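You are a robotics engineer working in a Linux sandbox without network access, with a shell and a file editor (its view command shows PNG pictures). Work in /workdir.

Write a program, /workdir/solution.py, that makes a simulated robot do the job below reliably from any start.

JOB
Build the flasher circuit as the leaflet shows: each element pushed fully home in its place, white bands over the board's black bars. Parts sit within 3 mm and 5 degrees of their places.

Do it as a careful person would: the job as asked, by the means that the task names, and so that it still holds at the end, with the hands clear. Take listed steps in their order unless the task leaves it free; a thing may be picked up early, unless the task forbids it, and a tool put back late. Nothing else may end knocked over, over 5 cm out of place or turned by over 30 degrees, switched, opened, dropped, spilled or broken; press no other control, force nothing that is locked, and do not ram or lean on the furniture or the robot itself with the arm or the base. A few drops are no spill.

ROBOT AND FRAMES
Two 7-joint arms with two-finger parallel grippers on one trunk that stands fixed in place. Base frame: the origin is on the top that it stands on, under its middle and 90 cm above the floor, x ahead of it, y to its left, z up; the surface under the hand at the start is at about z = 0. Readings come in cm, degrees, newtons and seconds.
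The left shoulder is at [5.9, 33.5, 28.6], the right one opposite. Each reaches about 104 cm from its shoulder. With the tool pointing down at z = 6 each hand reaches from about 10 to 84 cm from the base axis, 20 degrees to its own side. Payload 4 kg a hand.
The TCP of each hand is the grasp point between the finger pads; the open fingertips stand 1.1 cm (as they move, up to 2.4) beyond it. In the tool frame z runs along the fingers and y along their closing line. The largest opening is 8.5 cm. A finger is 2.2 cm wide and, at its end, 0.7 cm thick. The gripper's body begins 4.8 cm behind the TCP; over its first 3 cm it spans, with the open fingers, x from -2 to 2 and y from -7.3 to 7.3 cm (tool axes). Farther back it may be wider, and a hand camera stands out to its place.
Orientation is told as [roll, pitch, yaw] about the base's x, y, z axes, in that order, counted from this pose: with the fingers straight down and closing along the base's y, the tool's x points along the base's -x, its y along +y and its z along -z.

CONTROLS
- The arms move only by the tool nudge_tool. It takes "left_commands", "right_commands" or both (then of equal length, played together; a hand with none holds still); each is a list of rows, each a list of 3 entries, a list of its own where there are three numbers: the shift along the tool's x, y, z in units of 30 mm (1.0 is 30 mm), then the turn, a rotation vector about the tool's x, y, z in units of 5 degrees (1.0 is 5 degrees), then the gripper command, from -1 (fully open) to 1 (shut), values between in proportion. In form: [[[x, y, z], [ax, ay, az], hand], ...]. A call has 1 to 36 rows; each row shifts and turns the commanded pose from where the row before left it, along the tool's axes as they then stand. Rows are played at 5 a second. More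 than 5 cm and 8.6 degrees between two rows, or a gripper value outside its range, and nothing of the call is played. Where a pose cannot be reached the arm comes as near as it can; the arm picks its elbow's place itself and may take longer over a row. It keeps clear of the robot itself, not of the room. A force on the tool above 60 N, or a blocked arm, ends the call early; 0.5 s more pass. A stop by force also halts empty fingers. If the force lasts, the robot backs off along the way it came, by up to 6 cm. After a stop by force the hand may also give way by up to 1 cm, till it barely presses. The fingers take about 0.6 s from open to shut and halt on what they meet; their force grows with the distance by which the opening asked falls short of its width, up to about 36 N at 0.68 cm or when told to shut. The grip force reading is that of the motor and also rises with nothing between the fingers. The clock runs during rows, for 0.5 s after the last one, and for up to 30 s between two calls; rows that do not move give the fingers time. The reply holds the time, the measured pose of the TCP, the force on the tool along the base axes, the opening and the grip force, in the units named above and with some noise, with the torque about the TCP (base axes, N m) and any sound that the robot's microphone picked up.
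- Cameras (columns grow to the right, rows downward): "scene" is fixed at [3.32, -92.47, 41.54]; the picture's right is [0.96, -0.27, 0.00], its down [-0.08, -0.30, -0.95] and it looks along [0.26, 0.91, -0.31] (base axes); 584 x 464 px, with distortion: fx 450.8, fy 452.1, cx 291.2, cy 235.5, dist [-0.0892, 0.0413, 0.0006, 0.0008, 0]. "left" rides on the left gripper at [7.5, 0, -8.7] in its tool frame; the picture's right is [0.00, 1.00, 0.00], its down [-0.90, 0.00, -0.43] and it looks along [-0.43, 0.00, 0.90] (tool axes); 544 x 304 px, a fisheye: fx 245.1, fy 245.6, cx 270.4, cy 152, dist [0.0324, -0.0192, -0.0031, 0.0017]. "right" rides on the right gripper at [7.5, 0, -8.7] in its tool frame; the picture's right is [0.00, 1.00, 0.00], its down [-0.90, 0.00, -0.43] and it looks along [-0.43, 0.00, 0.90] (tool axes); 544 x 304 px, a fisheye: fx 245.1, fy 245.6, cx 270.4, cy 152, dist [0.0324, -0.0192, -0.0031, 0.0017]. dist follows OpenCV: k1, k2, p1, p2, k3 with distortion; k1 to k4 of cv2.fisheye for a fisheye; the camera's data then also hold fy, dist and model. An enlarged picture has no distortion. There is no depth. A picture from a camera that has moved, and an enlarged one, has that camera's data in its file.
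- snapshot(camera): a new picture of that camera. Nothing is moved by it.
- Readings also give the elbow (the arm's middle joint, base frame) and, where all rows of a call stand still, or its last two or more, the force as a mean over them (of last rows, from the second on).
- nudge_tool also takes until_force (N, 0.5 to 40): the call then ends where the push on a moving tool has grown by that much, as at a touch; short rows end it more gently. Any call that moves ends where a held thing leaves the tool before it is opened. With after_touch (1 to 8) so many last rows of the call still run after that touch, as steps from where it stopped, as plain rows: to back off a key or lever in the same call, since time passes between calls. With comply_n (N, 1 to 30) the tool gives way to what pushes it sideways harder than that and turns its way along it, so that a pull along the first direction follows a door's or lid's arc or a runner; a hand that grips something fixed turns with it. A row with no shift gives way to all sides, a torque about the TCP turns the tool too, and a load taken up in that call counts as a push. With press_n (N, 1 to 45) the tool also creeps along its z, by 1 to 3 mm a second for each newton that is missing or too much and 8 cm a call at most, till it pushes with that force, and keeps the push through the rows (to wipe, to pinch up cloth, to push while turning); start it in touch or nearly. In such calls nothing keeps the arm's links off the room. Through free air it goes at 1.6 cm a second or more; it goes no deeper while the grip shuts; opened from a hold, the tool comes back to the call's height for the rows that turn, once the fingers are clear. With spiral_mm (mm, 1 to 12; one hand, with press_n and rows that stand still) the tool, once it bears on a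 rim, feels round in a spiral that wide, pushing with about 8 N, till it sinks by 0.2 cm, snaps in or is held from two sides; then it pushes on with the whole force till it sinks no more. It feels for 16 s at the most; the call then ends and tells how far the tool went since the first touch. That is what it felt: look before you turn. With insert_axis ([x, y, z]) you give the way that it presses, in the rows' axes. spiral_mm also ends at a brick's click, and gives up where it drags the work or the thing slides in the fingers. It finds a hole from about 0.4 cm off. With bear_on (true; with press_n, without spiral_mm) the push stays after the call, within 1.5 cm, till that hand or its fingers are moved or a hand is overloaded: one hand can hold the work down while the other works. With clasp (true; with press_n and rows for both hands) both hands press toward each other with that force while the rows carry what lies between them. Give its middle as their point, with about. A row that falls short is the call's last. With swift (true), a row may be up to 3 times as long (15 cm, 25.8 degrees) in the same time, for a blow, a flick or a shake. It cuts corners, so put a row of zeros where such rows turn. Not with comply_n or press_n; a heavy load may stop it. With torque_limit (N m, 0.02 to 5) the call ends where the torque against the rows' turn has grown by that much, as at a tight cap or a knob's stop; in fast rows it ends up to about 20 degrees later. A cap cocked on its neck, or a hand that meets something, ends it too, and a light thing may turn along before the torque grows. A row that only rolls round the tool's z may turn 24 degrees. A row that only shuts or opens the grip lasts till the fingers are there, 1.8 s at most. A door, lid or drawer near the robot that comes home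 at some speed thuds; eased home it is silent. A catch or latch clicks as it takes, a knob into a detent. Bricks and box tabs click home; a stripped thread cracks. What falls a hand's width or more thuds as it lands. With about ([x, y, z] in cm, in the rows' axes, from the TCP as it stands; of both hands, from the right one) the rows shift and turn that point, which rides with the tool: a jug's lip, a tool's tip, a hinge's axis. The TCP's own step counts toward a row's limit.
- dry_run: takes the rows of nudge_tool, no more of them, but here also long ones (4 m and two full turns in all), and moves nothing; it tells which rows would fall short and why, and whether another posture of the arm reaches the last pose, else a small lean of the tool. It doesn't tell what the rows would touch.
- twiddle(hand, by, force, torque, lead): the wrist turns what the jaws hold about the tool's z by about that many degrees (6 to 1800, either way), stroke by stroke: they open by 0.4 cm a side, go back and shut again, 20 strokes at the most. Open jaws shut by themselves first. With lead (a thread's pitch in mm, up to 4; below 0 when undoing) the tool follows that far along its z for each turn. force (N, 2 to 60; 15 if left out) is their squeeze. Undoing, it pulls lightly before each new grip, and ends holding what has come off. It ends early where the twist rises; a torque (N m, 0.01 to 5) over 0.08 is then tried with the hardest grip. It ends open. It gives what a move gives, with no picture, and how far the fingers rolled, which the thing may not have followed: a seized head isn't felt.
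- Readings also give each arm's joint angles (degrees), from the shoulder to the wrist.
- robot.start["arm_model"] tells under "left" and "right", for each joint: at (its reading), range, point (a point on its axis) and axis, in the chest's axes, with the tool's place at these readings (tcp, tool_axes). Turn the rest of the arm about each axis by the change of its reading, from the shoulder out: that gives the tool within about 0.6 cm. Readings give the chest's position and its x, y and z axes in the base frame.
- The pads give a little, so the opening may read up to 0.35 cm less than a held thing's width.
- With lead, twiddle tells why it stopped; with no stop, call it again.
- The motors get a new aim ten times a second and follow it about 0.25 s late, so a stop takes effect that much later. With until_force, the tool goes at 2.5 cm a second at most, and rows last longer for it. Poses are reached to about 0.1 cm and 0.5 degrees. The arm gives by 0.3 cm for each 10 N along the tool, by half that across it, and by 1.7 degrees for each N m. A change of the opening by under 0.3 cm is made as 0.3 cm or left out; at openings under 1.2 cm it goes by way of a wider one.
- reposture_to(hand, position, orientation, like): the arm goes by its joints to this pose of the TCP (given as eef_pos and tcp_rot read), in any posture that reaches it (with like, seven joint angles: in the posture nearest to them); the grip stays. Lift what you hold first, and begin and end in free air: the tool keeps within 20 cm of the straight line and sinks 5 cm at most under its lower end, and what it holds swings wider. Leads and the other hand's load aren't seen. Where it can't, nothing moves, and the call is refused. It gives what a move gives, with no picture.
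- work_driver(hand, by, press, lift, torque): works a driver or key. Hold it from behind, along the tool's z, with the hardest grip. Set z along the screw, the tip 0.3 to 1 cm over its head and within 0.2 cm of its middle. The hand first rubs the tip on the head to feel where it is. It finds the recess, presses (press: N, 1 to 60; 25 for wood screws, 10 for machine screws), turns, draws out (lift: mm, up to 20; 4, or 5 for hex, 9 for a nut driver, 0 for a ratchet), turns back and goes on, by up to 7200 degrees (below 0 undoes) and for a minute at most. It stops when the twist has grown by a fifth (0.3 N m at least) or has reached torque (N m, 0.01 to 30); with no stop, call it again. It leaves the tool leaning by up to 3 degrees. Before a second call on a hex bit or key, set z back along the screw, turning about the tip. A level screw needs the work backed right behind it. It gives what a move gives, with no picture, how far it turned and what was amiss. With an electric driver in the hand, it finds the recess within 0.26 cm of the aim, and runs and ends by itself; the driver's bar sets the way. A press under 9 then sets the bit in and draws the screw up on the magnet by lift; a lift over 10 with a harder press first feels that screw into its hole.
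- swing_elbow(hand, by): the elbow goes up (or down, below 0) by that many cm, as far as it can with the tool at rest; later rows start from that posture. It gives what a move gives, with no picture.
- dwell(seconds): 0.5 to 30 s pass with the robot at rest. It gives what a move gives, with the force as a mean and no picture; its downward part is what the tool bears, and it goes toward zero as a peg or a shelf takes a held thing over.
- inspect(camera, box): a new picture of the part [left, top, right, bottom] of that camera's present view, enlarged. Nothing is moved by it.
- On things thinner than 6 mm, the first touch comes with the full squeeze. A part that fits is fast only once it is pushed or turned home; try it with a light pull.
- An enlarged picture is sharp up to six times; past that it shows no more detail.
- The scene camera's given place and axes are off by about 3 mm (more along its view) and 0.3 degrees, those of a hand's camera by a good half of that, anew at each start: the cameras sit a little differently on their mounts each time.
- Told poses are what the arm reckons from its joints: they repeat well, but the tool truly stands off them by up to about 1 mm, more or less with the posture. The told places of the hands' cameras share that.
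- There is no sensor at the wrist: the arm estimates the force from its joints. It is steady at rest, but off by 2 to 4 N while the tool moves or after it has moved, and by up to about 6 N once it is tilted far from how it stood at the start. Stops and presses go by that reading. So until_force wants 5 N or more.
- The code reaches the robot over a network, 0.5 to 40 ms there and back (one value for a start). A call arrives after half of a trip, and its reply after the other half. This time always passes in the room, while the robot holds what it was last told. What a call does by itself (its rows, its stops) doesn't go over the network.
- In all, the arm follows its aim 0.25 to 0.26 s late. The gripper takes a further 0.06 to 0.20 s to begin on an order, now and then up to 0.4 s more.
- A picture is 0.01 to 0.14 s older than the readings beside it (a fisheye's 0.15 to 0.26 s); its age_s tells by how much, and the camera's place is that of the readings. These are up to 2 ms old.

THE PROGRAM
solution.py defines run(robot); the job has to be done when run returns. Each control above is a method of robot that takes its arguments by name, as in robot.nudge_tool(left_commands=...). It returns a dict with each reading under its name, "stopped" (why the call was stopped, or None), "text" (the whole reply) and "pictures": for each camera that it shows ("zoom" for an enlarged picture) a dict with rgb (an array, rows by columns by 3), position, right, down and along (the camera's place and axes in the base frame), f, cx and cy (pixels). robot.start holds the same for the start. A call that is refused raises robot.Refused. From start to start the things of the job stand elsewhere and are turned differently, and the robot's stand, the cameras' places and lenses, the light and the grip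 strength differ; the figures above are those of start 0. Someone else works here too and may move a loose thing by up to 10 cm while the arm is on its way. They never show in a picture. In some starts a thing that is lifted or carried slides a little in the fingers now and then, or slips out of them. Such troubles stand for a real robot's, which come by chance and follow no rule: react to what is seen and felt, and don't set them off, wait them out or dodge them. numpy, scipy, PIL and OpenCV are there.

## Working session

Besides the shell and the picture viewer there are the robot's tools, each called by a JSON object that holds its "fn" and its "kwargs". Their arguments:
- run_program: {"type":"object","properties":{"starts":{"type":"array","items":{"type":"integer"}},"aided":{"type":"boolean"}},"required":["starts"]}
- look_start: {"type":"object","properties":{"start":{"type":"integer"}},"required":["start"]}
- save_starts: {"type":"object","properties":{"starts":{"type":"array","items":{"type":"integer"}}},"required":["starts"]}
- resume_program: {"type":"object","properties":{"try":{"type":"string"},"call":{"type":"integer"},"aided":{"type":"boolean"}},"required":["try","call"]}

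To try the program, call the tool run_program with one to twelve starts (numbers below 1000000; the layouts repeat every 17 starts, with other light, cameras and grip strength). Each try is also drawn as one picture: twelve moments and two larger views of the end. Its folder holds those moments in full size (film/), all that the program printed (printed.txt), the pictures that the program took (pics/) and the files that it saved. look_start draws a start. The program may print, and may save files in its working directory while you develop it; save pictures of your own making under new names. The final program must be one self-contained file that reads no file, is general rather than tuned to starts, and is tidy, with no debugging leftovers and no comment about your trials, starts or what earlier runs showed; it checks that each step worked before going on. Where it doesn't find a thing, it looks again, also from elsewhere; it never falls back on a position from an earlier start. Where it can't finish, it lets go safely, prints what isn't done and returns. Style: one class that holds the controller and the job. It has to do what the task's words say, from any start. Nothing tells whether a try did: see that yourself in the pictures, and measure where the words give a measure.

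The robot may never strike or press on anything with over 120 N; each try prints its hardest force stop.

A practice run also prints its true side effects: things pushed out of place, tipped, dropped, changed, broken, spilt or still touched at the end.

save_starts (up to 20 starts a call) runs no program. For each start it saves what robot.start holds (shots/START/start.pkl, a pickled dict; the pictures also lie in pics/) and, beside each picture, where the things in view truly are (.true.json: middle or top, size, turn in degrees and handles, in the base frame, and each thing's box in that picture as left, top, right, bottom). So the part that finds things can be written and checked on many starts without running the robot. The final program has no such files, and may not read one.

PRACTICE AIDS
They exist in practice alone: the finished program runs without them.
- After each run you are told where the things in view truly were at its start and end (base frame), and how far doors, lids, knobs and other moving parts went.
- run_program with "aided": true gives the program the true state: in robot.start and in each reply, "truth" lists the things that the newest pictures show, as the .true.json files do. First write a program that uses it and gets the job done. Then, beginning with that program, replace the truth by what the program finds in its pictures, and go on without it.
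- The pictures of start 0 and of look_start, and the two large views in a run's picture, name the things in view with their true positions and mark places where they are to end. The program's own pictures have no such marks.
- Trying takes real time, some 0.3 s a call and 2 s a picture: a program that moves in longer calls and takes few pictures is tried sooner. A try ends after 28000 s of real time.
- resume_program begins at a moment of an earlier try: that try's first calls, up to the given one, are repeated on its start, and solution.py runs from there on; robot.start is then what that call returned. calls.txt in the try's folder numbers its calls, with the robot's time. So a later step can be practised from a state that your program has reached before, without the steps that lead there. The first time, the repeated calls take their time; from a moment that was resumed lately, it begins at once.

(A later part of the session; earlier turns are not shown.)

```bash
cd /workdir/dev; cat p6_grasp.py
```

```text
    # ---- picking up ----

    def hold(self, kind, spin):
        """The tool's pose in an element's frame when the fingers hold it from above, ready to plug it in."""
        half = HALF[kind]
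        return turn(z=spin) @ shift(z=0.7 - half[2] + 0.15 * half[2] + self.tip(2 * half[1])) @ pose_of(DOWN)

    def raw_grasps(self, part):
        """Ways to set the fingers round an element, whatever stands near it: tool poses, openings and uses.

        An element that is taken by its faces from its top can be plugged in, one that is taken by its ends can
        be passed to the other hand, and any other must first be put down where there is room.
        """
        half, grasps = HALF[part.kind], []
        slews = [(0, 0), (0, 0.25), (0, -0.25), (0, 0.5), (0, -0.5), (0.26, 0), (-0.26, 0), (0.5, 0), (-0.5, 0)]
        margins = [(0.7, 0.7), (0.35, 0.35), (0.18, 0.8), (0.8, 0.18)]
        table = itertools.product(np.radians([0, 15, -15, 30, -30, 45, -45]), slews, (2.3, 1.65, 1.4, 1.1, 0.8),
                                  (0, 0.5, -0.5, 1.0, -1.0), margins)
        pitch, roll, yaw, depth, offset, near, far = np.array([(a, *b, c, d, *e) for a, b, c, d, e in table]).T
        outline = np.vstack([carry(*[pose, corners_of(size)]) for pose, size in self.part_boxes(part.kind, np.eye(4))])
        pad = np.mgrid[-0.96:0.96:8j, 0:1, -3.5:-0.1:12j].reshape(3, -1).T
        for family, axes in enumerate(CUBE_TURNS):
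            if (part.pose[2, :3] @ axes[:, 2]) > -0.3 or axes[:, 1].sum() < 0:
                continue
            extent, closing = np.abs(axes.T) @ half, np.abs(axes[:, 1]).argmax()
            tips = shift(offset, 0, depth - extent[2]) @ turn(y=pitch)
            touching = (np.abs(carry(tips, pad)) <= extent + (0, 1, 0)).all(-1).mean(1) * 8.2
            tips = pose_of(axes) @ tips @ turn(x=roll, z=yaw)
            across = carry(inverse(tips), outline)[..., 1]
            low, high = across.min(1) - near, across.max(1) + far
            width = 2 * extent[1] + PIN_LENGTH * (closing == 2)
            tools = part.pose @ tips @ shift(0, (low + high) / 2, -self.tip(width))
            lean = np.arccos(np.clip(-tools[:, 2, 2], -1, 1))
            square = (roll == 0) & (yaw == 0) & (touching > 1.7)
            towards_top = (np.swapaxes(axes @ turn(y=pitch)[:, :3, :3], 1, 2) @ UP)[:, 2]
            plug = square & (towards_top < -0.99) & (extent[1] == half[1]) & (closing < 2) & (np.abs(offset) < 0.6)
            plug &= (depth > 1.0) & (depth < 2 * half[2] - 0.45)
            handing = square & (np.abs(towards_top - 0.25) < 0.52) & (extent[1] == half[0]) & (np.abs(offset) < 0.6)
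            cost = np.where(plug, 0.0, np.where(handing, 1.0, 4.0)) + 0.6 * np.maximum(3.3 - touching, 0) + lean ** 2
            cost += 1.2 * np.abs(pitch) + 4 * np.abs(roll) + 3 * np.abs(yaw) + 0.7 * np.abs(offset)
            cost += 1.2 * (0.7 - np.minimum(near, far)) + 1.0 * (closing == 2)
            for miss in self.misses:
                apart = length(tools[:, :3, 3] - miss[:3, 3]) / 0.8
                cost += 2.5 * np.exp(-apart ** 2 - (1 - (tools[:, :3, 1] @ miss[:3, 1]) ** 2) / 0.06)
            usable = (touching > 0.9) & (lean < 1.0) & (high - low < 8.0) & ((closing < 2) | (depth > 1.0))
            grasps += [Record(cost=cost[i], tool=tools[i], opening=high[i] - low[i], width=width, family=(family, pitch[i]),
                              use="plug" if plug[i] else "pass" if handing[i] else "move")
                       for i in np.nonzero(usable)[0]]
        return sorted(grasps, key=lambda grasp: grasp.cost)

    def grasps(self, part):
        """The grasps for which the fingers have room, the best first."""
        boxes = self.obstacles(part.pose[:3, 3], 7.5, part)
        ready, corners = [], np.array(list(itertools.product((-1.1, 1.1), (-0.7, 0.7), (0.0,))))
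        for grasp in self.raw_grasps(part):
            while ready and ready[0].cost <= grasp.cost:
                yield ready.pop(0)
            shut = corners + np.sign(corners) * (0, grasp.width / 2, 0) + UP * self.tip(grasp.width)
            if distance_to(boxes, carry(grasp.tool, shut)).min() > 0.0 and carry(grasp.tool, shut)[:, 2].min() > 0.2:
                clear = self.hand_clearance(grasp.tool, grasp.opening, boxes[1:], fingers_only=True)
                if clear > 0.08:
                    grasp.cost += 12 * max(0.45 - clear, 0) ** 1.5
                    bisect.insort(ready, grasp, key=lambda entry: entry.cost)
        yield from ready

    def plan_grasp(self, part, pluggers):
        """The best grasp that a hand can reach, with the hand and the posture from which it comes down.

        A grasp that would leave the element in none of the hands that can plug it in only serves to move it.
        """
        boxes, plans, tried = self.obstacles(part.pose[:3, 3], 25, part), [], set()
        for grasp in self.grasps(part):
            if plans and grasp.cost > min(plan.cost for plan in plans) - 0.2:
                break
            for hand, spin in itertools.product(HANDS, (0, np.pi)):
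                tool = grasp.tool @ turn(z=spin)
                hover = tool @ shift(z=-HOVER)
                body = carry(tool, self.hand_points(grasp.opening))[self.hand_points(grasp.opening)[:, 2] < -2.0]
                if (hand, spin, grasp.family) in tried or distance_to(boxes, body).min() < 0.5:
                    continue
                tried.add((hand, spin, grasp.family))
                postures = self.postures(hand, hover, between(hover, tool, 2.0), count=12)
                if len(postures):
                    awkward = grasp.use == "plug" and hand not in pluggers or grasp.use == "pass" and not (
                        OTHER[hand] in pluggers and self.receptions(part.kind, part.pose, tool, grasp.width, 0.4))
                    cost = grasp.cost + 0.4 * self.strain(hand, postures[:1])[0] + 3.0 * awkward
                    plans.append(Record(hand=hand, tool=tool, hover=hover, postures=postures, cost=cost, width=grasp.width,
                                        opening=grasp.opening, use="move" if awkward else grasp.use))
        return min(plans, key=lambda plan: plan.cost, default=None)

    def approach(self, plan, point):
        """Brings a hand over an element by way of a look from the side, and gives the pictures."""
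        hand, views = plan.hand, []
        self.park(OTHER[hand])
        self.set_gap(hand, plan.opening)
        asides = [plan.hover @ shift(*offset) for offset in ((-3, 9, 0), (-3, -9, 0), (-8, 0, -1), (2, 8, -4), (2, -8, -4))]
        for aside in sorted(asides, key=lambda aside: length(aside[:2, 3] - self.spot(0, 0)[:2])):
            way = np.vstack([between(aside, plan.hover), between(plan.hover, plan.tool, 2.0)])
            if self.travel(hand, aside, way):
                views.append(self.picture(hand, point, 5.5))
                break
        there = self.line(hand, plan.hover, rest=2) if views else self.travel(hand, plan.hover, postures=plan.postures)
        return views + [self.picture(hand, point, 5.5)] if there else []

    def refresh(self, part, views):
        """Brings what is known of a loose element up to date. Tells whether it is still the same one."""
        seen = self.identify(part.kind, views, part.pose[:3, 3], part)
        if seen is None or seen.merit < 0.58:
            self.phantoms.append(part.pose[:3, 3])
            self.search(part.pose[:3, 3])
            return False
        same = seen.kind == part.kind
        if seen.top_sure < 0.15 < part.top_sure and same:
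            twins = seen.pose @ self.twins(part.kind)
            seen.pose = twins[angle_of(inverse(part.pose) @ twins).argmin()]
        vars(part).update(vars(seen))
        return same

    def pick(self, part, pluggers):
        """Looks closely at a loose element and lifts it. Gives the plan that it was taken by, or None."""
        plan = self.plan_grasp(part, pluggers)
        if plan is None or plan.cost > HARD:
            if not self.refresh(part, self.look_round(part.pose[:3, 3], 21.0, 6.0)):
                return None
            self.clear_hands()
            plan = self.plan_grasp(part, pluggers)
            if (plan is None or plan.cost > HARD) and self.drag(part):
                return None
        for _ in range(3):
            if plan is None:
                return None
            views = self.approach(plan, part.pose[:3, 3])
            if not views:
                self.misses.append(plan.tool)
                return None
            if not self.refresh(part, views):
                return None
            before, plan = plan, self.plan_grasp(part, pluggers)
            if plan is not None and plan.hand == before.hand:
                change = inverse(before.hover) @ plan.hover
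                way = np.vstack([between(before.hover, plan.hover), between(plan.hover, plan.tool, 2.0)])
                if length(change[:3, 3]) < 4 and angle_of(change) < 0.6:
                    if self.can_go_on(plan.hand, self.joints(plan.hand), way)[0]:
                        return plan if self.grab(part, plan) else None
        return None

    def grab(self, part, plan):
        """Goes down round an element, shuts the fingers and lifts it. Tells whether it came along."""
        hand = plan.hand
        self.set_gap(hand, plan.opening)
        self.play(hand, [plan.hover, plan.tool @ shift(z=-4)], rest=1)
        self.settle(hand, plan.tool @ shift(z=-4), within=0.08, rounds=1)
        if self.line(hand, self.aim[hand] @ shift(z=4), step=0.5, until_force=TOUCH):
            self.set_gap(hand, 0)
            askew = plan.use == "move" and 1.2 < self.gap(hand) < plan.opening - 0.1
            self.take_on(hand, part, part.pose, self.gap(hand) if askew else plan.width)
            if self.holding(hand):
                self.line(hand, shift(z=3) @ self.aim[hand], step=0.6, until_force=30)
                self.line(hand, shift(z=HOVER) @ plan.tool, step=2.0)
                return self.holding(hand)
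            self.held[hand] = None
            self.parts.append(part)
            self.set_gap(hand, max(plan.opening, self.gap(hand) + 0.5))
        self.misses.append(plan.tool)
        self.line(hand, plan.hover, step=2.0)
        return False

    def take_on(self, hand, part, pose, width):
        """Notes that a hand has shut on an element, which the pads have squared up and centred."""
        in_hand, closing = inverse(self.tool(hand)) @ pose, np.array([0.0, 1.0, 0.0])
        axis = in_hand[:3, np.abs(in_hand[1, :3]).argmax()]
        part.in_hand, part.width = aligned(in_hand, axis * np.sign(axis[1]), closing), width
        part.in_hand[1, 3] = PIN_LENGTH / 2 * part.in_hand[1, 2]
        self.held[hand] = part
        self.parts = [other for other in self.parts if other is not part]

    def gauge(self, hand, views):
        """Finds from pictures how an element sits in the fingers. Tells whether it could."""
        part, tool = self.held[hand], self.tool(hand)
        pose, covers = tool @ part.in_hand, [(tool @ box, half) for box, half in self.hand_boxes(self.gap(hand))[:8]]
        patches = self.patches(views, part.kind, pose[:3, 3], covers, detail=32.0)
        if not patches:
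            return False
        found, part.merit = self.polish(patches, part.kind, pose, (0.12, 0.04, 0.12, 0.003, 0.02, 0.003), tool,
                                        trust=0.004 if len(patches) > 1 else 0.015)
        if len(patches) > 1:
            slid, _ = best_of(self.polish(patches, part.kind, tool @ turn(y=tilt) @ part.in_hand,
                                          (0.45, 0.04, 0.45, 0.003, 0.15, 0.003), tool) for tilt in (0, 0.3, -0.3))
            slid, merit = self.polish(patches, part.kind, slid, (0.1, 0.04, 0.1, 0.003, 0.03, 0.003), tool)
            found, part.merit = best_of([(found, part.merit), (slid, merit - 0.04)])
        else:
            part.top_sure = 0.5
        if part.merit > 0.3:
            part.in_hand = inverse(tool) @ self.orient(patches, part, found, covers)
        return part.merit > 0.3

    # ---- putting down ----

    def crowding(self, points, without=None):
        """How hard it is to get at things in some points: close to others, near tall ones or out of easy reach."""
        cost = np.maximum(6.5 - distance_to(self.obstacles(without=without)[1:], points), 0)
        cost += 0.2 * np.maximum(13 - distance_to(self.tall_things(), points + 8 * UP), 0)
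        return cost + 0.1 * np.maximum(length(points - (36, 0, 1)) - 22, 0)

    def free_spots(self, near):
        """Points of the table with room all round them: first those that are near, roomy and easy for both arms."""
        points = carry(self.board, np.mgrid[-24:25:2.0, -36:46:2.0, 1 - BOARD[2]:2 - BOARD[2]].reshape(3, -1).T)
        points = points[(points[:, 0] > 14) & (points[:, 0] < 60)]
        cost = self.crowding(points) + 0.02 * length(points - near)
        for miss in self.misses:
            cost += np.exp(-(length((points - miss[:3, 3])[:, :2]) / 5) ** 2)
        spots = []
        for point in points[np.argsort(cost)]:
            if all(length(point - spot) > 6 for spot in spots) and len(spots) < 12:
                spots.append(point)
        return spots

    def put_down(self, hand):
        """Lays what a hand holds on a free part of the table, as level as the hand can bring it."""
        part, options = self.held[hand], []
        level = [np.array([0, side, 0]) for side in (-1, 1)]
        if part.kind == "transistor":
            level += [np.array([side, 0, 0]) for side in (-1, 1)] + [UP]
        upright = aligned(self.aim[hand], self.aim[hand][:3, 2], -UP)
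        for axis in level:
            rising = (upright @ part.in_hand)[:3, :3] @ axis
            lean = np.arccos(np.clip(rising[2], -1, 1))
            tilt = unit(np.cross(rising, UP)) * (lean if lean < 0.9 else 0.7)
            options.append((turn(*tilt) @ pose_of(upright[:3, :3]), 0.3 * axis[2] - lean))
        points = np.vstack([carry(pose, corners_of(half)) for pose, half in self.part_boxes(part.kind, part.in_hand)])
        for attitude in (best_of(options)[0], pose_of(upright[:3, :3])):
            lowest = carry(attitude, np.vstack([points, self.hand_points(self.gap(hand))]))[:, 2].min()
            for spot, spin in itertools.product(self.free_spots(self.aim[hand][:3, 3]), (0, 0.8, -0.8, 1.6, -1.6, np.pi)):
                if self.gap(hand) < 0.25:
                    return
                part.width, goal = self.gap(hand), shift(spot[0], spot[1], -lowest) @ turn(z=spin) @ attitude
                above = shift(z=6.5) @ goal
                if self.hand_clearance(goal, part.width + 1.4, self.obstacles(spot, 25)[1:]) > 1.0:
                    if self.travel(hand, above, between(above, goal, 2.0)):
                        self.line(hand, shift(z=3.0) @ goal)
                        self.line(hand, shift(z=-0.3) @ goal, step=0.3, until_force=6)
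                        return

    def let_go(self, hand):
        """Opens a hand, draws it back and looks for the element that was in it, further and further afield."""
        part, self.held[hand] = self.held[hand], None
        point = (self.tool(hand) @ part.in_hand)[:3, 3]
        self.set_gap(hand, min(8.5, self.gap(hand) + 1.4))
        if point[2] < 7:
            self.line(hand, self.aim[hand] @ shift(z=-HOVER), step=2.0)
        self.set_gap(hand, 8.5)
        self.search(point)
        if self.missing(part.kind):
            self.search(point, 20.0)
        if self.missing(part.kind):
            self.look_over()

    def get_rid(self, hand):
        """Frees a hand, whether the element is still in it or has slipped out."""
        if self.held[hand] is not None and self.gap(hand) > 0.25:
            self.put_down(hand)
        if self.held[hand] is not None and (self.gap(hand) < 0.25 or self.tool(hand)[2, 3] < 8):
            self.let_go(hand)

    # ---- sliding out of corners ----

    def slides(self, part):
        """The shifts along which an element is free to slide toward more room, the best first."""
        centre, grid = part.pose[:3, 3], np.mgrid[-1:1:3j, -1:1:3j, -1:1:3j].reshape(3, -1).T
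        outline = np.vstack([carry(pose, grid * half) for pose, half in self.part_boxes(part.kind, part.pose)])
        boxes = [box for box in self.obstacles(centre, 16, part)
                 if carry(box[0], corners_of(box[1]))[:, 2].max() > outline[:, 2].min() + 0.5]
        moves = np.array([[far * np.cos(angle), far * np.sin(angle), 0]
                          for far in (3.0, 5.5, 8.0, 11.0) for angle in np.arange(24) * np.pi / 12])
        clear = distance_to(boxes, outline + np.linspace(0, 1, 12)[:, None, None, None] * moves[:, None]).min(-1)
        free = (clear > np.minimum(clear[0], 0.4) - 0.2).all(0) & (centre[0] + moves[:, 0] > min(centre[0], 10))
        gain = self.crowding(centre[None], part) - self.crowding(centre + moves, part) - 0.04 * length(moves)
        return [moves[index] for index in np.argsort(-gain) if free[index] and gain[index] > 0.1]

    def plan_drags(self, part):
        """Ways to slide an element under the shut fingertips: the hand, its pose at the touch and the shift."""
        top = part.pose[:3, 3] + UP * (HALF[part.kind] / np.maximum(np.abs(part.pose[2, :3]), 1e-6)).min()
        points, boxes, touches = self.hand_points(0), self.obstacles(top, 35, part), []
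        for lean, bearing, spin in itertools.product((0, 0.3, 0.55, 0.8, 1.0), range(12), range(4)):
            attitude = turn(z=bearing * np.pi / 6) @ turn(y=lean) @ turn(z=spin * np.pi / 2) @ pose_of(DOWN)
            outside = carry(attitude, points)
            touch = shift(*top - outside[outside[:, 2] < outside[:, 2].min() + 0.05].mean(0)) @ attitude
            clear = distance_to(boxes, carry(touch, points))
            clear = min(3 * clear.min(), clear[points[:, 2] < -2].min())
            if clear > 0.7 and (lean > 0 or spin == 0):
                touches.append((lean - 0.3 * min(clear, 2.5), touch))
        touches.sort(key=lambda option: option[0])
        for move in self.slides(part)[:8]:
            for _, touch in touches[:40]:
                hover, path = touch @ shift(z=-HOVER), between(touch, shift(*move) @ touch, 1.5)
                if distance_to(boxes, carry(np.vstack([path, between(touch, hover, 2.0)]), points)).min() > 0.2:
                    for hand in sorted(HANDS, key=lambda hand: -SIDE[hand] * top[1]):
                        way = np.vstack([between(hover, touch, 2.0), path])
                        postures = self.postures(hand, hover, way, count=12)
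                        if len(postures):
                            yield Record(hand=hand, tool=touch, hover=hover, way=way, postures=postures, move=move)

    def drag(self, part):
        """Slides an element that the fingers can't get round into the open. Tells whether it was tried."""
        for plan in itertools.islice(self.plan_drags(part), 3):
            hand = plan.hand
            self.set_gap(hand, 0)
            if self.travel(hand, plan.hover, plan.way, plan.postures):
                self.line(hand, plan.tool @ shift(z=-2.5), step=2.0, rest=1)
                self.settle(hand, plan.tool @ shift(z=-2.5), within=0.08, rounds=1)
                if self.line(hand, self.aim[hand] @ shift(z=2.0), step=0.5, until_force=TOUCH):
                    if not self.line(hand, shift(z=-1.3) @ self.aim[hand], step=0.15, until_force=5):
                        start = shift(z=-0.25) @ self.tool(hand)
                        self.play(hand, [start], rest=1)
                        self.line(hand, shift(*plan.move) @ start, step=0.4, until_force=20)
                self.line(hand, shift(z=1.0) @ self.aim[hand])
                self.line(hand, self.aim[hand] @ shift(z=-HOVER), step=2.0)
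                self.set_gap(hand, 8.5)
                self.search(part.pose[:3, 3] + plan.move / 2, 11.0)
                return True
        return False

    # ---- passing from hand to hand ----

    def offers(self, giver):
        """Tool poses that hold an element's top out to the other hand, with each hand leaning to its own side."""
        in_hand = self.held[giver].in_hand
        across, down = unit(in_hand[2, :3] + UP), unit(in_hand[2, :3] - UP)
        own = np.column_stack([np.cross(across, down), across, down])
        goal = np.array([[SIDE[giver], 0, 0], [0, -SIDE[giver], 0], [0, 0, -1.0]])
        for x, z, spin in ((32, 13, 0), (36, 17, 0), (34, 20, 0.35), (34, 20, -0.35), (40, 24, 0)):
            yield shift(x, 0, z) @ turn(z=spin) @ pose_of(goal @ own.T) @ inverse(in_hand)

    def receptions(self, kind, pose, tool, gap, margin=0.2):
        """The tool poses in which a hand can take an element without touching the hand that has it."""
        boxes = [(tool @ box, half) for box, half in self.hand_boxes(gap)]
        goals = [pose @ self.hold(kind, spin) for spin in np.arange(0, 4, 1 if kind == "transistor" else 2) * np.pi / 2]
        return [goal for goal in goals if self.hand_clearance(goal, 2 * HALF[kind][1] + 1.6, boxes) > margin]

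    def takings(self, giver):
        part, tool = self.held[giver], self.tool(giver)
        return self.receptions(part.kind, tool @ part.in_hand, tool, self.gap(giver))

    def meet(self, giver):
        """Brings both hands to the middle, the empty one a little way off the element's top."""
        taker = OTHER[giver]
        self.set_gap(taker, 2 * HALF[self.held[giver].kind][1] + 1.6)
        for offer in self.offers(giver):
            self.park(taker)
            if self.travel(giver, offer, between(offer, offer @ shift(z=-HOVER), 2.0)):
                options = []
                for goal in self.takings(giver):
                    hover = goal @ shift(z=-HOVER)
                    postures = self.postures(taker, hover, between(hover, goal, 2.0))
                    if len(postures):
                        options.append((self.strain(taker, postures[:1])[0], hover, goal, postures))
                for _, hover, goal, postures in sorted(options, key=lambda option: option[0]):
                    if self.travel(taker, hover, between(hover, goal, 2.0), postures):
                        return self.holding(giver)
            if not self.holding(giver):
                break
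        return False

    def hand_over(self, giver):
        """Passes an element to the other hand, which takes it by its faces. Tells whether that hand has it."""
        part, taker = self.held[giver], OTHER[giver]
        for _ in range(3):
            if not self.meet(giver):
                return False
            point = (self.tool(giver) @ part.in_hand)[:3, 3]
            if not self.gauge(giver, [self.picture(hand, point, 4.2) for hand in HANDS]):
                return False
            goals = [goal for goal in self.takings(giver) if angle_of(inverse(self.aim[taker]) @ goal) < 0.5]
            if goals and self.holding(giver):
                break
        else:
            return False
        goal = goals[0]
        self.play(taker, [goal @ shift(z=-HOVER), goal @ shift(z=-3)], rest=1)
        self.settle(taker, goal @ shift(z=-3), within=0.08, rounds=1)
        if self.line(taker, self.aim[taker] @ shift(z=3), step=0.5, until_force=TOUCH) and self.holding(giver):
            pose, width = self.tool(giver) @ part.in_hand, 2 * HALF[part.kind][1]
            self.set_gap(taker, 0)
            if -0.55 < self.gap(taker) - width < 0.3:
                self.held[giver] = None
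                self.set_gap(giver, part.width + 1.6)
                self.take_on(taker, part, pose, width)
                self.line(giver, self.aim[giver] @ shift(z=-HOVER), step=2.0)
                self.park(giver)
                return True
            self.set_gap(taker, max(width, self.gap(taker)) + 1.6)
        self.line(taker, goal @ shift(z=-HOVER), step=2.0)
        return False
```

```bash
cd /workdir/dev; cat p7_job.py; cat wrap.py
```

```text
    # ---- plugging in ----

    def seats(self, place):
        """The poses in which an element may sit home in a place."""
        seat = self.board @ place.frame @ shift(z=HALF[place.kind][2] + SOCKET_RIM)
        return [seat] if place.kind in KEYED else [seat, seat @ turn(z=np.pi)]

    def ways_in(self, hand, place, in_hand, back=(-2.0, 0, 0)):
        """How a hand can bring an element to its seats: the goal, a pose above it, the way down and postures."""
        options = []
        for seat in self.seats(place):
            goal = seat @ inverse(in_hand)
            hover = shift(z=6.2) @ goal @ shift(*back)
            way = np.vstack([between(hover, shift(z=5.5) @ goal), between(shift(z=5.5) @ goal, goal, 2.0)])
            postures = self.postures(hand, hover, way)
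            if len(postures):
                options.append((goal, hover, way, postures))
        return sorted(options, key=lambda option: self.strain(hand, option[3][:1])[0])

    def pluggers(self, place):
        """The hands that can reach a place with an element."""
        in_hand = inverse(self.hold(place.kind, 0))
        return [hand for hand in HANDS if self.ways_in(hand, place, in_hand)] or HANDS

    def hover_over(self, hand, place, back):
        """Carries an element to above its place, drawn back so that the camera sees the sockets."""
        part = self.held[hand]
        for goal, *route in self.ways_in(hand, place, part.in_hand, back):
            roomy = self.hand_clearance(shift(z=0.3) @ goal, part.width + 0.4, self.obstacles(goal[:3, 3], 25)) > 0
            if roomy and self.travel(hand, *route):
                return True
        return False

    def socket_error(self, view, place):
        """How far from where they are expected a picture shows the marks at a place; None if it shows none."""
        marks = self.marks()
        marks, pixels = self.centre_marks(view, self.board, marks[length(marks - place.frame[:3, 3]) < 7])
        if not len(marks):
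            return None
        errors = self.ground(view, pixels, BOARD[2]) - carry(self.board, marks)
        weights = 1 / (1 + length(marks - place.frame[:3, 3]) ** 2 / 4)
        weights /= 1 + (length(errors - errors[weights.argmax()]) / 0.1) ** 2
        return weights @ errors / weights.sum()

    def side_view(self, hand, point):
        """A picture of what a hand holds, taken by the other hand from low down on its own side."""
        other, views = OTHER[hand], []
        for bearing, rise in ((0, 0.45), (0.6, 0.45), (-0.6, 0.45), (0, 0.7), (0.9, 0.6)):
            way = np.array([np.sin(bearing), SIDE[other] * np.cos(bearing), 0]) * np.cos(rise) + UP * np.sin(rise)
            views = views or self.look(other, point + 28 * way, point, radius=4.2)
        self.park(other)
        return views

    def line_up(self, hand, place, attempt):
        """Measures the element in the fingers and the sockets under it. Gives the tool's pose for it to be home."""
        part, goal, careful = self.held[hand], None, attempt > 0 or place.tricky
        for back in np.roll([(-2.0, 0, 0), (-3.0, 2.0, 0), (-3.0, -2.0, 0), (-0.5, 0, 0)], -attempt, axis=0):
            if not self.hover_over(hand, place, back):
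                goal = None
                continue
            point = (self.tool(hand) @ part.in_hand)[:3, 3]
            views = self.side_view(hand, point) if careful else []
            views.append(self.picture(hand, point + 0.3 * (self.seats(place)[0][:3, 3] - point), 5.4))
            seen, error = self.gauge(hand, views), self.socket_error(views[-1], place)
            if not seen or part.merit < FAIR.get(part.kind, 0.6) and not careful:
                careful = True
            elif error is not None:
                goals = [shift(*error) @ seat @ inverse(part.in_hand) for seat in self.seats(place)]
                goal = next((goal for goal in goals if angle_of(inverse(self.aim[hand]) @ goal) < 0.4), None)
                if goal is not None and part.turn_sure > 0.3:
                    break
        return goal

    def press(self, hand, force, **options):
        """Presses straight down with a force, which leaves the aim below the tool by what the arm gives."""
        self.play(hand, [], rest=8, press_n=force, insert_axis=(-self.tool(hand)[2, :3]).tolist(), **options)
        self.aim[hand] = shift(z=0.0 if self.state["stopped"] else -GIVE * force) @ self.tool(hand)

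    def feel_in(self, hand, goal):
        """Lowers the pins gently, and feels round if they bear on the board. Tells whether they are in."""
        self.play(hand, [shift(z=5.5) @ goal, shift(z=4.5) @ goal])
        if not self.line(hand, shift(z=PIN_LENGTH + 0.7) @ goal, step=0.5, until_force=TOUCH, rest=1):
            return False
        self.settle(hand, shift(z=PIN_LENGTH + 0.7) @ goal, rounds=2)
        self.line(hand, shift(z=-1.55) @ self.aim[hand], step=0.2, until_force=TOUCH)
        touched = self.tool(hand)[:3, 3]
        for force, feeling in ((EASE, {}), (12, {"spiral_mm": 4})):
            if not self.holding(hand):
                break
            self.press(hand, force, **feeling)
            went = self.tool(hand)[:3, 3] - touched
            if self.tool(hand)[2, 3] - goal[2, 3] < 0.9 or went[2] < -0.55:
                return self.holding(hand) and length(went[:2]) < 0.5
        return False

    def push(self, hand, snaps):
        """Pushes an element home, harder if it hasn't snapped since an earlier count. Tells whether it has."""
        for force in PUSHES:
            self.press(hand, force)
            if self.snaps > snaps:
                break
        return self.snaps > snaps

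    def plug_in(self, hand, place):
        """Sets the pins into their sockets and pushes. Tells whether the element went in."""
        for attempt in range(3):
            goal, snaps = self.line_up(hand, place, attempt), self.snaps
            if goal is None or not self.holding(hand):
                return False
            if self.feel_in(hand, goal):
                self.held[hand].snapped, self.held[hand].pressed = self.push(hand, snaps), False
                self.leave(hand, place)
                return True
            self.line(hand, shift(z=goal[2, 3] + 5.5 - self.aim[hand][2, 3]) @ self.aim[hand], step=1.5)
        return False

    def leave(self, hand, place):
        """Lets go of an element that sits in its sockets and rises clear of it."""
        part, pose = self.held[hand], self.tool(hand) @ self.held[hand].in_hand
        part.pose = min(self.seats(place), key=lambda seat: angle_of(inverse(pose) @ seat))
        self.held[hand], part.seated, place.part = None, True, part
        self.parts.append(part)
        self.set_gap(hand, part.width + 0.6)
        self.line(hand, shift(z=3.7) @ self.tool(hand), step=2.0)
        self.set_gap(hand, 6.0)
        self.line(hand, shift(z=4.5) @ self.aim[hand], rest=2)

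    def judge(self, place, views):
        """What pictures tell of an element in its place: "home", "high", "turned" or "gone"."""
        part, seat = place.part, place.part.pose
        errors = [error for error in (self.socket_error(view, place) for view in views) if error is not None]
        seat = shift(*np.median(errors, 0)) @ seat if errors else seat
        covers = [box for box in self.obstacles(seat[:3, 3], 15, part)[1:] if distance_to([box], seat[:3, 3]) > 0.3]
        patches = self.patches(views, part.kind, seat[:3, 3], covers, detail=28.0)
        if not patches:
            return "home" if part.snapped else "high"
        pose, part.merit = self.polish(patches, part.kind, shift(z=0.3) @ seat, (0.04, 0.04, 0.4, 0.01, 0.01, 0.01))
        part.height = pose[2, 3] - seat[2, 3]
        if part.merit < (0.45 if len(patches) > 1 else 0.6):
            return "gone"
        if angle_of(inverse(pose) @ self.orient(patches, part, pose, covers)) > 1 and part.kind in KEYED:
            return "turned"
        allowed = 0.4 if part.pressed or len(patches) < 2 else 0.22
        return "home" if part.snapped and part.height < allowed else "high"

    def press_home(self, place):
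        """Presses on the top of an element with the shut fingertips."""
        part, options = place.part, []
        top = part.pose @ shift(0.5 * ("lamp" in part.kind), 0, HALF[part.kind][2] + self.tip(0))
        for hand in HANDS:
            self.park(hand)
        for hand, spin in itertools.product(HANDS, np.arange(4) * np.pi / 2):
            goal = top @ turn(z=spin) @ pose_of(DOWN)
            postures = self.postures(hand, shift(z=5) @ goal, between(shift(z=5) @ goal, goal, 2.0))
            if len(postures) and self.held[hand] is None:
                options.append((self.strain(hand, postures[:1])[0], hand, goal, postures))
        for _, hand, goal, postures in sorted(options, key=lambda option: option[0]):
            if self.travel(hand, shift(z=5) @ goal, postures=postures):
                self.set_gap(hand, 0)
                if not self.line(hand, shift(z=-0.3) @ goal, step=0.3, until_force=TOUCH):
                    part.snapped, part.pressed = self.push(hand, self.snaps - part.snapped), True
                self.line(hand, shift(z=6.0) @ goal, step=2.0)
                self.set_gap(hand, 8.5)
                return

    def secure(self, place, views):
        """Checks an element in its place, presses it if it stands high and frees the place if it is wrong."""
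        part, point = place.part, place.part.pose[:3, 3]
        verdict = self.judge(place, views)
        for presses_left in (2, 1, 0):
            if verdict != "home":
                verdict = self.judge(place, self.look_round(point, 21.0, 5.0))
            if verdict != "high" or not presses_left:
                break
            self.press_home(place)
        if verdict != "home":
            place.part, place.tricky, part.seated = None, True, False
            self.search(point, 10.0)

    def check_board(self):
        """Looks at every element on the board once more."""
        for side in (-1, 1):
            places = [place for place in self.places if place.part is not None and side * place.frame[1, 3] > 0]
            views = self.look_round(self.spot(0, 7.5 * side, BOARD[2]), 24.0, 12.0) if places else []
            for place in places:
                self.secure(place, views)

    # ---- the job ----

    def loose(self, kind):
        """The loose elements of a kind, those on the board and those that have given no trouble first."""
        def trouble(part):
            on_board = distance_to([self.board_box()], part.pose[None, :3, 3] - 2.5 * UP)[0] < 0 and part.merit > 0.62
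            return sum(length(miss[:2, 3] - part.pose[:2, 3]) < 3 for miss in self.misses) - 9 * on_board - 4 * part.merit

        return sorted((part for part in self.parts if part.kind == kind and not part.seated), key=trouble)

    def clear_hands(self):
        """Empties both hands and takes them out of the way."""
        for hand in HANDS:
            self.get_rid(hand)
        for hand in HANDS:
            self.park(hand)

    def fill(self, place):
        """One go at a place: picks an element, turns it upright if need be and plugs it in."""
        part = self.loose(place.kind)[0]
        plan = self.pick(part, self.pluggers(place))
        if plan is None:
            return
        hand = OTHER[plan.hand] if plan.use == "pass" else plan.hand
        if plan.use == "move" or plan.use == "pass" and not self.hand_over(plan.hand):
            self.misses.append(plan.tool)
            self.park(OTHER[plan.hand])
        elif self.plug_in(hand, place):
            self.secure(place, [self.picture(hand, part.pose[:3, 3], 4.5)])
        elif self.holding(hand):
            self.park(hand)
            self.follow_board(OTHER[hand])
            self.park(OTHER[hand])
            self.get_rid(hand)
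            self.search(self.seats(place)[0][:3, 3], 8.0)

    def work_on(self, place):
        """Has several goes at a place, and looks over the table when no element for it is known."""
        looks = 0
        for _ in range(GOES):
            if place.part is not None:
                return
            self.clear_hands()
            if self.loose(place.kind):
                self.fill(place)
            elif looks < 2:
                self.look_over()
                looks += 1

    def build(self):
        """Does the job, and prints what is left undone."""
        if not self.survey():
            print("Not done: the board was not found, so nothing was built.")
            return
        for _ in range(3):
            for place in self.places:
                self.work_on(place)
            self.clear_hands()
            self.check_board()
            if all(place.part is not None for place in self.places):
                break
        self.clear_hands()
        for place in self.places:
            if place.part is None:
                print("Not done: the %s at (%.1f, %.1f) on the board." % (place.kind, *place.frame[:2, 3]))


# ---- development wrapper ----
import os, pickle, re, time, traceback
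cv2.setNumThreads(1)
np.set_printoptions(precision=2, suppress=True, linewidth=200)
LOG = open('log.txt', 'w', buffering=1)
TRUE = {'plug-in transistor': 'transistor', 'plug-in capacitor': 'capacitor', 'red lamp module': 'red lamp', 'green lamp module': 'green lamp', 'bridging plug': 'link', 'plug-in fuse': 'fuse', 'plug-in diode': 'diode', 'plug-in switch': 'switch'}
RNG = np.random.default_rng(int(os.getcwd().split('start')[-1]))
PLAYS = open('plays.pkl', 'wb')
def log(*a): print(*a, file=LOG)
class Spy:
    def __init__(s, r): s.r = r; s.start = r.start; s.Refused = r.Refused; s.n = 0; s.armed = None; s.injected = -1; s.truth = r.start.get('truth')
    def __getattr__(s, name):
        f = getattr(s.r, name)
        def call(**kw):
            s.n += 1
            if name == 'nudge_tool' and s.armed and len(kw.get(s.armed[0] + '_commands', [])) > 5:
                key = s.armed[0] + '_commands'; rows = kw[key]; k = RNG.integers(3, min(len(rows), 14)); s.injected = s.n; g = 1 - (s.armed[1] + 1.2) / 4.25
                kw = {key: rows[:k - 2] + [r[:2] + [g] for r in rows[k - 2:k + 1]] + [[[0, 0, 0], [0, 0, 0], g]] * 2 + [[[0, 0, 0], [0, 0, 0], 1.0]] * 5}
                s.armed = None; log('@', s.n, 't0 INJECT drop at row', k, 'of', len(rows))
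            s.last = ' '.join(kw)
            try: r = f(**kw)
            except s.Refused as e:
                log('  #', s.n, name, 'REFUSED', str(e)[:300]); raise
            if r.get('truth'): s.truth = r['truth']
            if r.get('time', 0) > LIMIT: raise RuntimeError('time limit')
            if name in ('nudge_tool', 'reposture_to'):
                h = kw.get('hand') or ('left' if 'left_commands' in kw else 'right')
                ex = ' | '.join(l for l in r['text'].split('\n') if not re.match(r'(left_|right_|time|chest|right joints|left joints)', l))
                opt = {k: v for k, v in kw.items() if k not in ('hand', 'position', 'orientation', 'like', 'left_commands', 'right_commands', 'insert_axis')}
                log('  #', s.n, name[:3], h[0], len(kw.get(h + '_commands', [])), opt or '', 't%.1f' % r['time'], r[h + '_eef_pos'], r[h + '_tcp_rot'], 'F', r[h + '_wrist_force'], 'gap', r[h + '_finger_gap'], np.round(r[h + '_joint angles']).astype(int), ex[:330])
            else: log('  #', s.n, name, kw)
            return r
        return call
class Dev(Flasher):
    def say(s, *a): log('@', s.robot.n, 't%.0f' % s.state['time'], *a)
    def picture(s, *a, **k):
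        v = super().picture(*a, **k); v.n = s.robot.n; v.truth = s.robot.truth; return v
    def dump(s, tag, views=(), **extra):
        d = {k: v for k, v in vars(s).items() if k not in ('robot', 'outlines', 'state')}
        d['state'] = {k: v for k, v in s.state.items() if k != 'pictures'}
        vs = [{k: ({} if k == 'maps' else x) for k, x in vars(v).items() if k != 'rgb'} for v in views]
        pickle.dump(dict(self=d, views=vs, **extra), open('%s_%04d.pkl' % (tag, s.robot.n), 'wb'))
    def off(s, kind, pose, views):
        T = [e for v in views for e in (v.truth or []) if TRUE.get(e['name'], e['name']) == kind]
        if not T: return ''
        c = pose[:3, 3] - pose[:3, 2] * (0.5 if 'lamp' in kind else 0.75)
        e = min(T[::-1], key=lambda e: round(float(np.linalg.norm(c - e['centre'])), 0))
        return 'err %s tilt %.0f/%d' % (c - e['centre'], np.degrees(np.arccos(np.clip(pose[2, 2], -1, 1))), e['tilt'])
    def survey(s):
        r = super().survey(); s.say('survey', r, len(s.parts), s.board[:2, 3], s.mount); return r
    def recognise(s, views, near=None, within=99.0):
        s.dump('recognise', views, near=near, within=within); super().recognise(views, near, within)
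        s.say('recognise', near, len(s.parts), ' | '.join('%s %s m%.2f %s' % (p.kind, p.pose[:3, 3].round(1), p.merit, s.off(p.kind, p.pose, views)) for p in s.parts if not p.seated and (p.merit < 0.65 if near is None else length((p.pose[:3, 3] - near)[:2]) < within)))
    def clear_hands(s):
        super().clear_hands(); s.dump('fill')
    def plan_drags(s, part):
        plans = list(itertools.islice(super().plan_drags(part), 25 if s.robot.forced else 3))
        if s.robot.forced: RNG.shuffle(plans)
        for p in plans:
            s.say('dragplan', p.hand, p.move, p.tool[:3, 2], p.tool[:3, 1]); yield p
    def pick(s, part, hands):
        s.robot.forced = RNG.random() < DRAGS and part.pose[2, 3] < 1.5 and len(s.slides(part))
        if s.robot.forced:
            if s.refresh(part, s.look_round(part.pose[:3, 3], 21.0, 6.0)): s.clear_hands(); s.drag(part)
            return None
        return super().pick(part, hands)
    def fill(s, place):
        s.say('FILL', [p is place for p in s.places].index(True), place.kind, 'cpu %.0f' % time.process_time()); return super().fill(place)
    def drag(s, part):
        s.dump('drag', part=[q is part for q in s.parts].index(True)); s.say('drag', part.pose[:3, 3]); r = super().drag(part); s.say('dragged', r); return r
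    def play(s, hand, poses, rest=0, **o):
        q0, a0, n = s.joints(hand), s.aim[hand], s.robot.n; r = super().play(hand, poses, rest, **o)
        if len(poses) >= 2 and s.robot.n > n and not s.state['stopped'] and not s.robot.injected == s.robot.n: pickle.dump((s.robot.n, hand, q0, a0, np.array(poses), s.joints(hand)), PLAYS); PLAYS.flush()
        return r
    def plan_grasp(s, part, hands):
        p = super().plan_grasp(part, hands)
        s.say('plan', part.pose[:3, 3], p and '%s %s cost %.1f open %.1f lean %.0f' % (p.hand, p.use, p.cost, p.opening, np.degrees(np.arccos(min(1, -p.tool[2, 2])))))
        if p is None: s.dump('noplan', part=[q is part for q in s.parts].index(True))
        return p
    def refresh(s, part, views):
        s.dump('refresh', views, part=[q is part for q in s.parts].index(True)); n = s.robot.n; r = super().refresh(part, views)
        s.say('refresh', r, n, part.kind, 'm %.2f top %.2f turn %.2f level %d' % (part.merit, part.top_sure, part.turn_sure, part.level), s.off(part.kind, part.pose, views)); return r
    def grab(s, part, plan):
        r = super().grab(part, plan); s.say('grab', r, s.gap(plan.hand)); return r
    def gauge(s, hand, views):
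        s.dump('gauge', views, hand=hand); p = s.held[hand]; b = p.in_hand; r = super().gauge(hand, views); d = inverse(b) @ p.in_hand
        s.say('gauge', r, len(views), 'm %.2f top %.2f turn %.2f' % (p.merit, p.top_sure, p.turn_sure), 'moved', p.in_hand[:3, 3] - b[:3, 3], Rotation.from_matrix(d[:3, :3]).as_rotvec(degrees=True).round(1), s.off(p.kind, s.tool(hand) @ p.in_hand, views)); return r
    def hand_over(s, g):
        r = super().hand_over(g); s.say('hand_over', r); return r
    def socket_error(s, view, place):
        r = super().socket_error(view, place); s.say('socket', r); return r
    def plug_in(s, hand, place):
        r = super().plug_in(hand, place); s.say('plug_in', r, r and place.part.snapped); return r
    def judge(s, place, views):
        s.dump('judge', views, place=[p is place for p in s.places].index(True)); r = super().judge(place, views); p = place.part
        s.say('judge', r, 'm %.2f h %.2f turn %.2f' % (p.merit, getattr(p, 'height', 9), p.turn_sure), s.off(p.kind, p.pose, views)); return r
    def put_down(s, hand):
        super().put_down(hand); s.say('put_down', s.tool(hand)[:3, 3])
    def feel_in(s, hand, goal):
        n = s.robot.n; r = super().feel_in(hand, goal); s.say('feel_in', r, 'spiral' * ('spiral' in s.robot.last), 'h %.2f' % (s.tool(hand)[2, 3] - goal[2, 3])); return r
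    def look_over(s):
        s.say('look_over'); super().look_over()
    def follow_board(s, hand):
        super().follow_board(hand); s.say('follow_board', s.board[:2, 3])
    def check_board(s):
        s.say('CHECK'); super().check_board()
    def let_go(s, hand):
        s.say('let_go', s.gap(hand), s.tool(hand)[:3, 3]); return super().let_go(hand)
    def travel(s, hand, goal, *a, **k):
        s.robot.armed = (hand, s.gap(hand)) if s.holding(hand) and RNG.random() < DROPS else None
        n = s.robot.n; r = super().travel(hand, goal, *a, **k); s.robot.armed = None
        if not r and s.robot.n > n: s.say('travel failed', hand, goal[:3, 3], s.state['stopped'])
        return r
def run(robot):
    spy = Spy(robot)
    try:
        if RESUME:
            d = pickle.load(open(RESUME, 'rb')); start = robot.start
            spy.start = pickle.load(open(os.path.dirname(RESUME) + '/start.pkl', 'rb')); spy.n = int(RESUME[-8:-4])
            f = Dev(spy); vars(f).update(d['self']); f.survey = lambda: True
        else:
            pickle.dump(robot.start, open('start.pkl', 'wb')); f = Dev(spy)
        f.build(); f.say('END cpu %.0f' % time.process_time())
    except Exception:
        log(traceback.format_exc()); print(traceback.format_exc()[-600:])
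```

```bash
cd /workdir/runs; grep -n "feel_in\|plug_in\|FILL\|judge\|INJECT\|left the tool" 019_start72/log.txt | cut -c1-200 | head -120
```

```text
80:@ 77 t136 FILL 0 transistor cpu 25
96:@ 89 t0 INJECT drop at row 7 of 17
99:@ 89 t155 plug_in False False
111:@ 98 t173 FILL 0 transistor cpu 28
137:@ 117 t201 feel_in True  h 0.38
143:@ 122 t208 plug_in True True
146:@ 123 t208 judge home m 1.27 h -0.15 turn 1.29 err [0.06 0.03 0.  ] tilt 0/0
148:@ 124 t214 FILL 1 transistor cpu 29
187:@ 154 t265 feel_in True  h 0.48
193:@ 159 t272 plug_in True True
196:@ 160 t272 judge home m 1.27 h -0.12 turn 1.34 err [0.01 0.03 0.  ] tilt 0/0
198:@ 161 t278 FILL 2 capacitor cpu 31
237:@ 191 t323 feel_in True  h 0.44
243:@ 196 t330 plug_in True True
246:@ 197 t330 judge home m 0.94 h 0.09 turn 2.32 err [0.05 0.02 0.  ] tilt 0/0
248:@ 198 t334 FILL 3 capacitor cpu 32
289:@ 230 t383 feel_in True  h 0.43
295:@ 235 t389 plug_in True True
298:@ 236 t389 judge home m 0.95 h 0.06 turn 2.32 err [0.01 0.02 0.  ] tilt 0/0
300:@ 237 t393 FILL 4 yellow resistor cpu 33
340:@ 267 t444 FILL 4 yellow resistor cpu 36
385:@ 303 t508 feel_in True spiral h 0.58
391:@ 308 t516 plug_in True True
394:@ 309 t516 judge home m 0.95 h 0.02 turn 1.00 err [0.06 0.06 0.  ] tilt 0/0
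398:@ 312 t524 FILL 5 yellow resistor cpu 37
440:@ 345 t580 feel_in True  h 0.06
446:@ 350 t587 plug_in True True
449:@ 351 t587 judge home m 0.94 h 0.12 turn 1.00 err [0.   0.06 0.  ] tilt 0/0
451:@ 352 t590 FILL 6 blue resistor cpu 38
491:@ 383 t641 feel_in True  h 0.36
497:@ 388 t648 plug_in True True
500:@ 389 t648 judge home m 0.94 h 0.00 turn 1.00 err [ 0.04 -0.    0.  ] tilt 0/0
502:@ 390 t654 FILL 7 blue resistor cpu 39
546:@ 425 t715 feel_in True  h 0.52
552:@ 430 t722 plug_in True True
555:@ 431 t722 judge home m 0.94 h 0.32 turn 1.00 err [ 0.03 -0.    0.  ] tilt 0/0
557:@ 432 t728 FILL 8 green lamp cpu 41
601:@ 467 t799 feel_in True  h 0.34
607:@ 472 t806 plug_in True True
610:@ 473 t806 judge home m 0.94 h 0.01 turn 2.31 err [ 0.    0.05 -0.05] tilt 0/0
612:@ 474 t812 FILL 9 red lamp cpu 42
655:@ 508 t868 feel_in True spiral h 0.69
661:@ 513 t875 plug_in True True
664:@ 514 t875 judge home m 1.03 h -0.02 turn 2.32 err [ 0.06  0.05 -0.05] tilt 0/0
666:@ 515 t881 FILL 10 link cpu 43
710:@ 550 t944 feel_in True  h -0.08
716:@ 555 t952 plug_in True True
719:@ 556 t952 judge home m 0.74 h -0.02 turn 1.00 err [0.04 0.03 0.  ] tilt 0/0
723:@ 559 t960 FILL 11 link cpu 44
761:@ 588 t1014 feel_in False spiral h 0.81
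775:@ 599 t1036 feel_in False spiral h 0.78
789:@ 610 t1058 feel_in False spiral h 0.57
791:@ 611 t1060 plug_in False False
822:@ 636 t1111 FILL 11 link cpu 49
864:@ 669 t1167 feel_in True  h 0.61
870:@ 674 t1174 plug_in True True
873:@ 675 t1174 judge home m 0.74 h 0.02 turn 1.00 err [ 0.13 -0.07  0.  ] tilt 0/0
875:@ 676 t1180 FILL 12 link cpu 50
915:@ 707 t1229 feel_in True  h 0.37
921:@ 712 t1236 plug_in True True
924:@ 713 t1236 judge home m 0.70 h 0.01 turn 1.00 err [ 0.07 -0.06  0.  ] tilt 0/0
926:@ 714 t1240 FILL 13 switch cpu 51
965:@ 744 t1294 feel_in True  h 0.40
971:@ 749 t1301 plug_in True True
974:@ 750 t1301 judge home m 0.63 h -0.12 turn 1.00 err [ 0.08 -0.    0.  ] tilt 0/0
976:@ 751 t1306 FILL 14 diode cpu 52
1010:@ 777 t1351 FILL 14 diode cpu 53
1051:@ 809 t1401 feel_in True  h 0.50
1057:@ 814 t1408 plug_in True True
1060:@ 815 t1408 judge home m 0.87 h 0.06 turn 1.72 err [0.08 0.01 0.  ] tilt 0/0
1062:@ 816 t1412 FILL 15 fuse cpu 54
1105:@ 850 t1471 feel_in False spiral h 0.73
1122:@ 864 t1495 feel_in True  h 0.45
1128:@ 869 t1502 plug_in True True
1131:@ 870 t1502 judge home m 0.92 h -0.31 turn 1.00 err [0.28 0.02 0.  ] tilt 0/0
1145:@ 879 t1522 judge home m 1.15 h 0.04 turn 1.41 err [0.21 0.03 0.  ] tilt 0/0
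1149:@ 879 t1522 judge home m 0.96 h 0.12 turn 2.43 err [0.21 0.02 0.  ] tilt 0/0
1153:@ 879 t1522 judge home m 1.01 h 0.14 turn 1.00 err [ 0.2  -0.04  0.  ] tilt 0/0
1157:@ 879 t1522 judge home m 1.03 h 0.06 turn 1.00 err [ 0.24 -0.    0.  ] tilt 0/0
1161:@ 879 t1522 judge home m 0.99 h 0.05 turn 1.00 err [ 0.23 -0.    0.  ] tilt 0/0
1165:@ 879 t1522 judge home m 1.01 h 0.06 turn 2.41 err [ 0.2   0.05 -0.05] tilt 0/0
1169:@ 879 t1522 judge home m 0.74 h 0.02 turn 1.00 err [0.24 0.03 0.  ] tilt 0/0
1173:@ 879 t1522 judge home m 0.70 h 0.03 turn 1.00 err [0.23 0.03 0.  ] tilt 0/0
1184:@ 886 t1535 judge home m 1.10 h 0.09 turn 1.40 err [0.26 0.03 0.  ] tilt 0/0
1188:@ 886 t1535 judge home m 0.97 h 0.10 turn 2.23 err [0.25 0.02 0.  ] tilt 0/0
1192:@ 886 t1535 judge home m 0.92 h 0.15 turn 1.00 err [ 0.26 -0.04  0.  ] tilt 0/0
1196:@ 886 t1535 judge home m 0.97 h 0.08 turn 2.50 err [ 0.16  0.05 -0.05] tilt 0/0
1200:@ 886 t1535 judge home m 0.70 h 0.04 turn 1.00 err [0.27 0.04 0.  ] tilt 0/0
1204:@ 886 t1535 judge home m 0.67 h 0.01 turn 1.00 err [ 0.18 -0.    0.  ] tilt 0/0
1208:@ 886 t1535 judge home m 0.94 h 0.12 turn 2.48 err [0.28 0.01 0.  ] tilt 0/0
1212:@ 886 t1535 judge home m 1.01 h 0.06 turn 1.00 err [0.28 0.02 0.  ] tilt 0/0
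```

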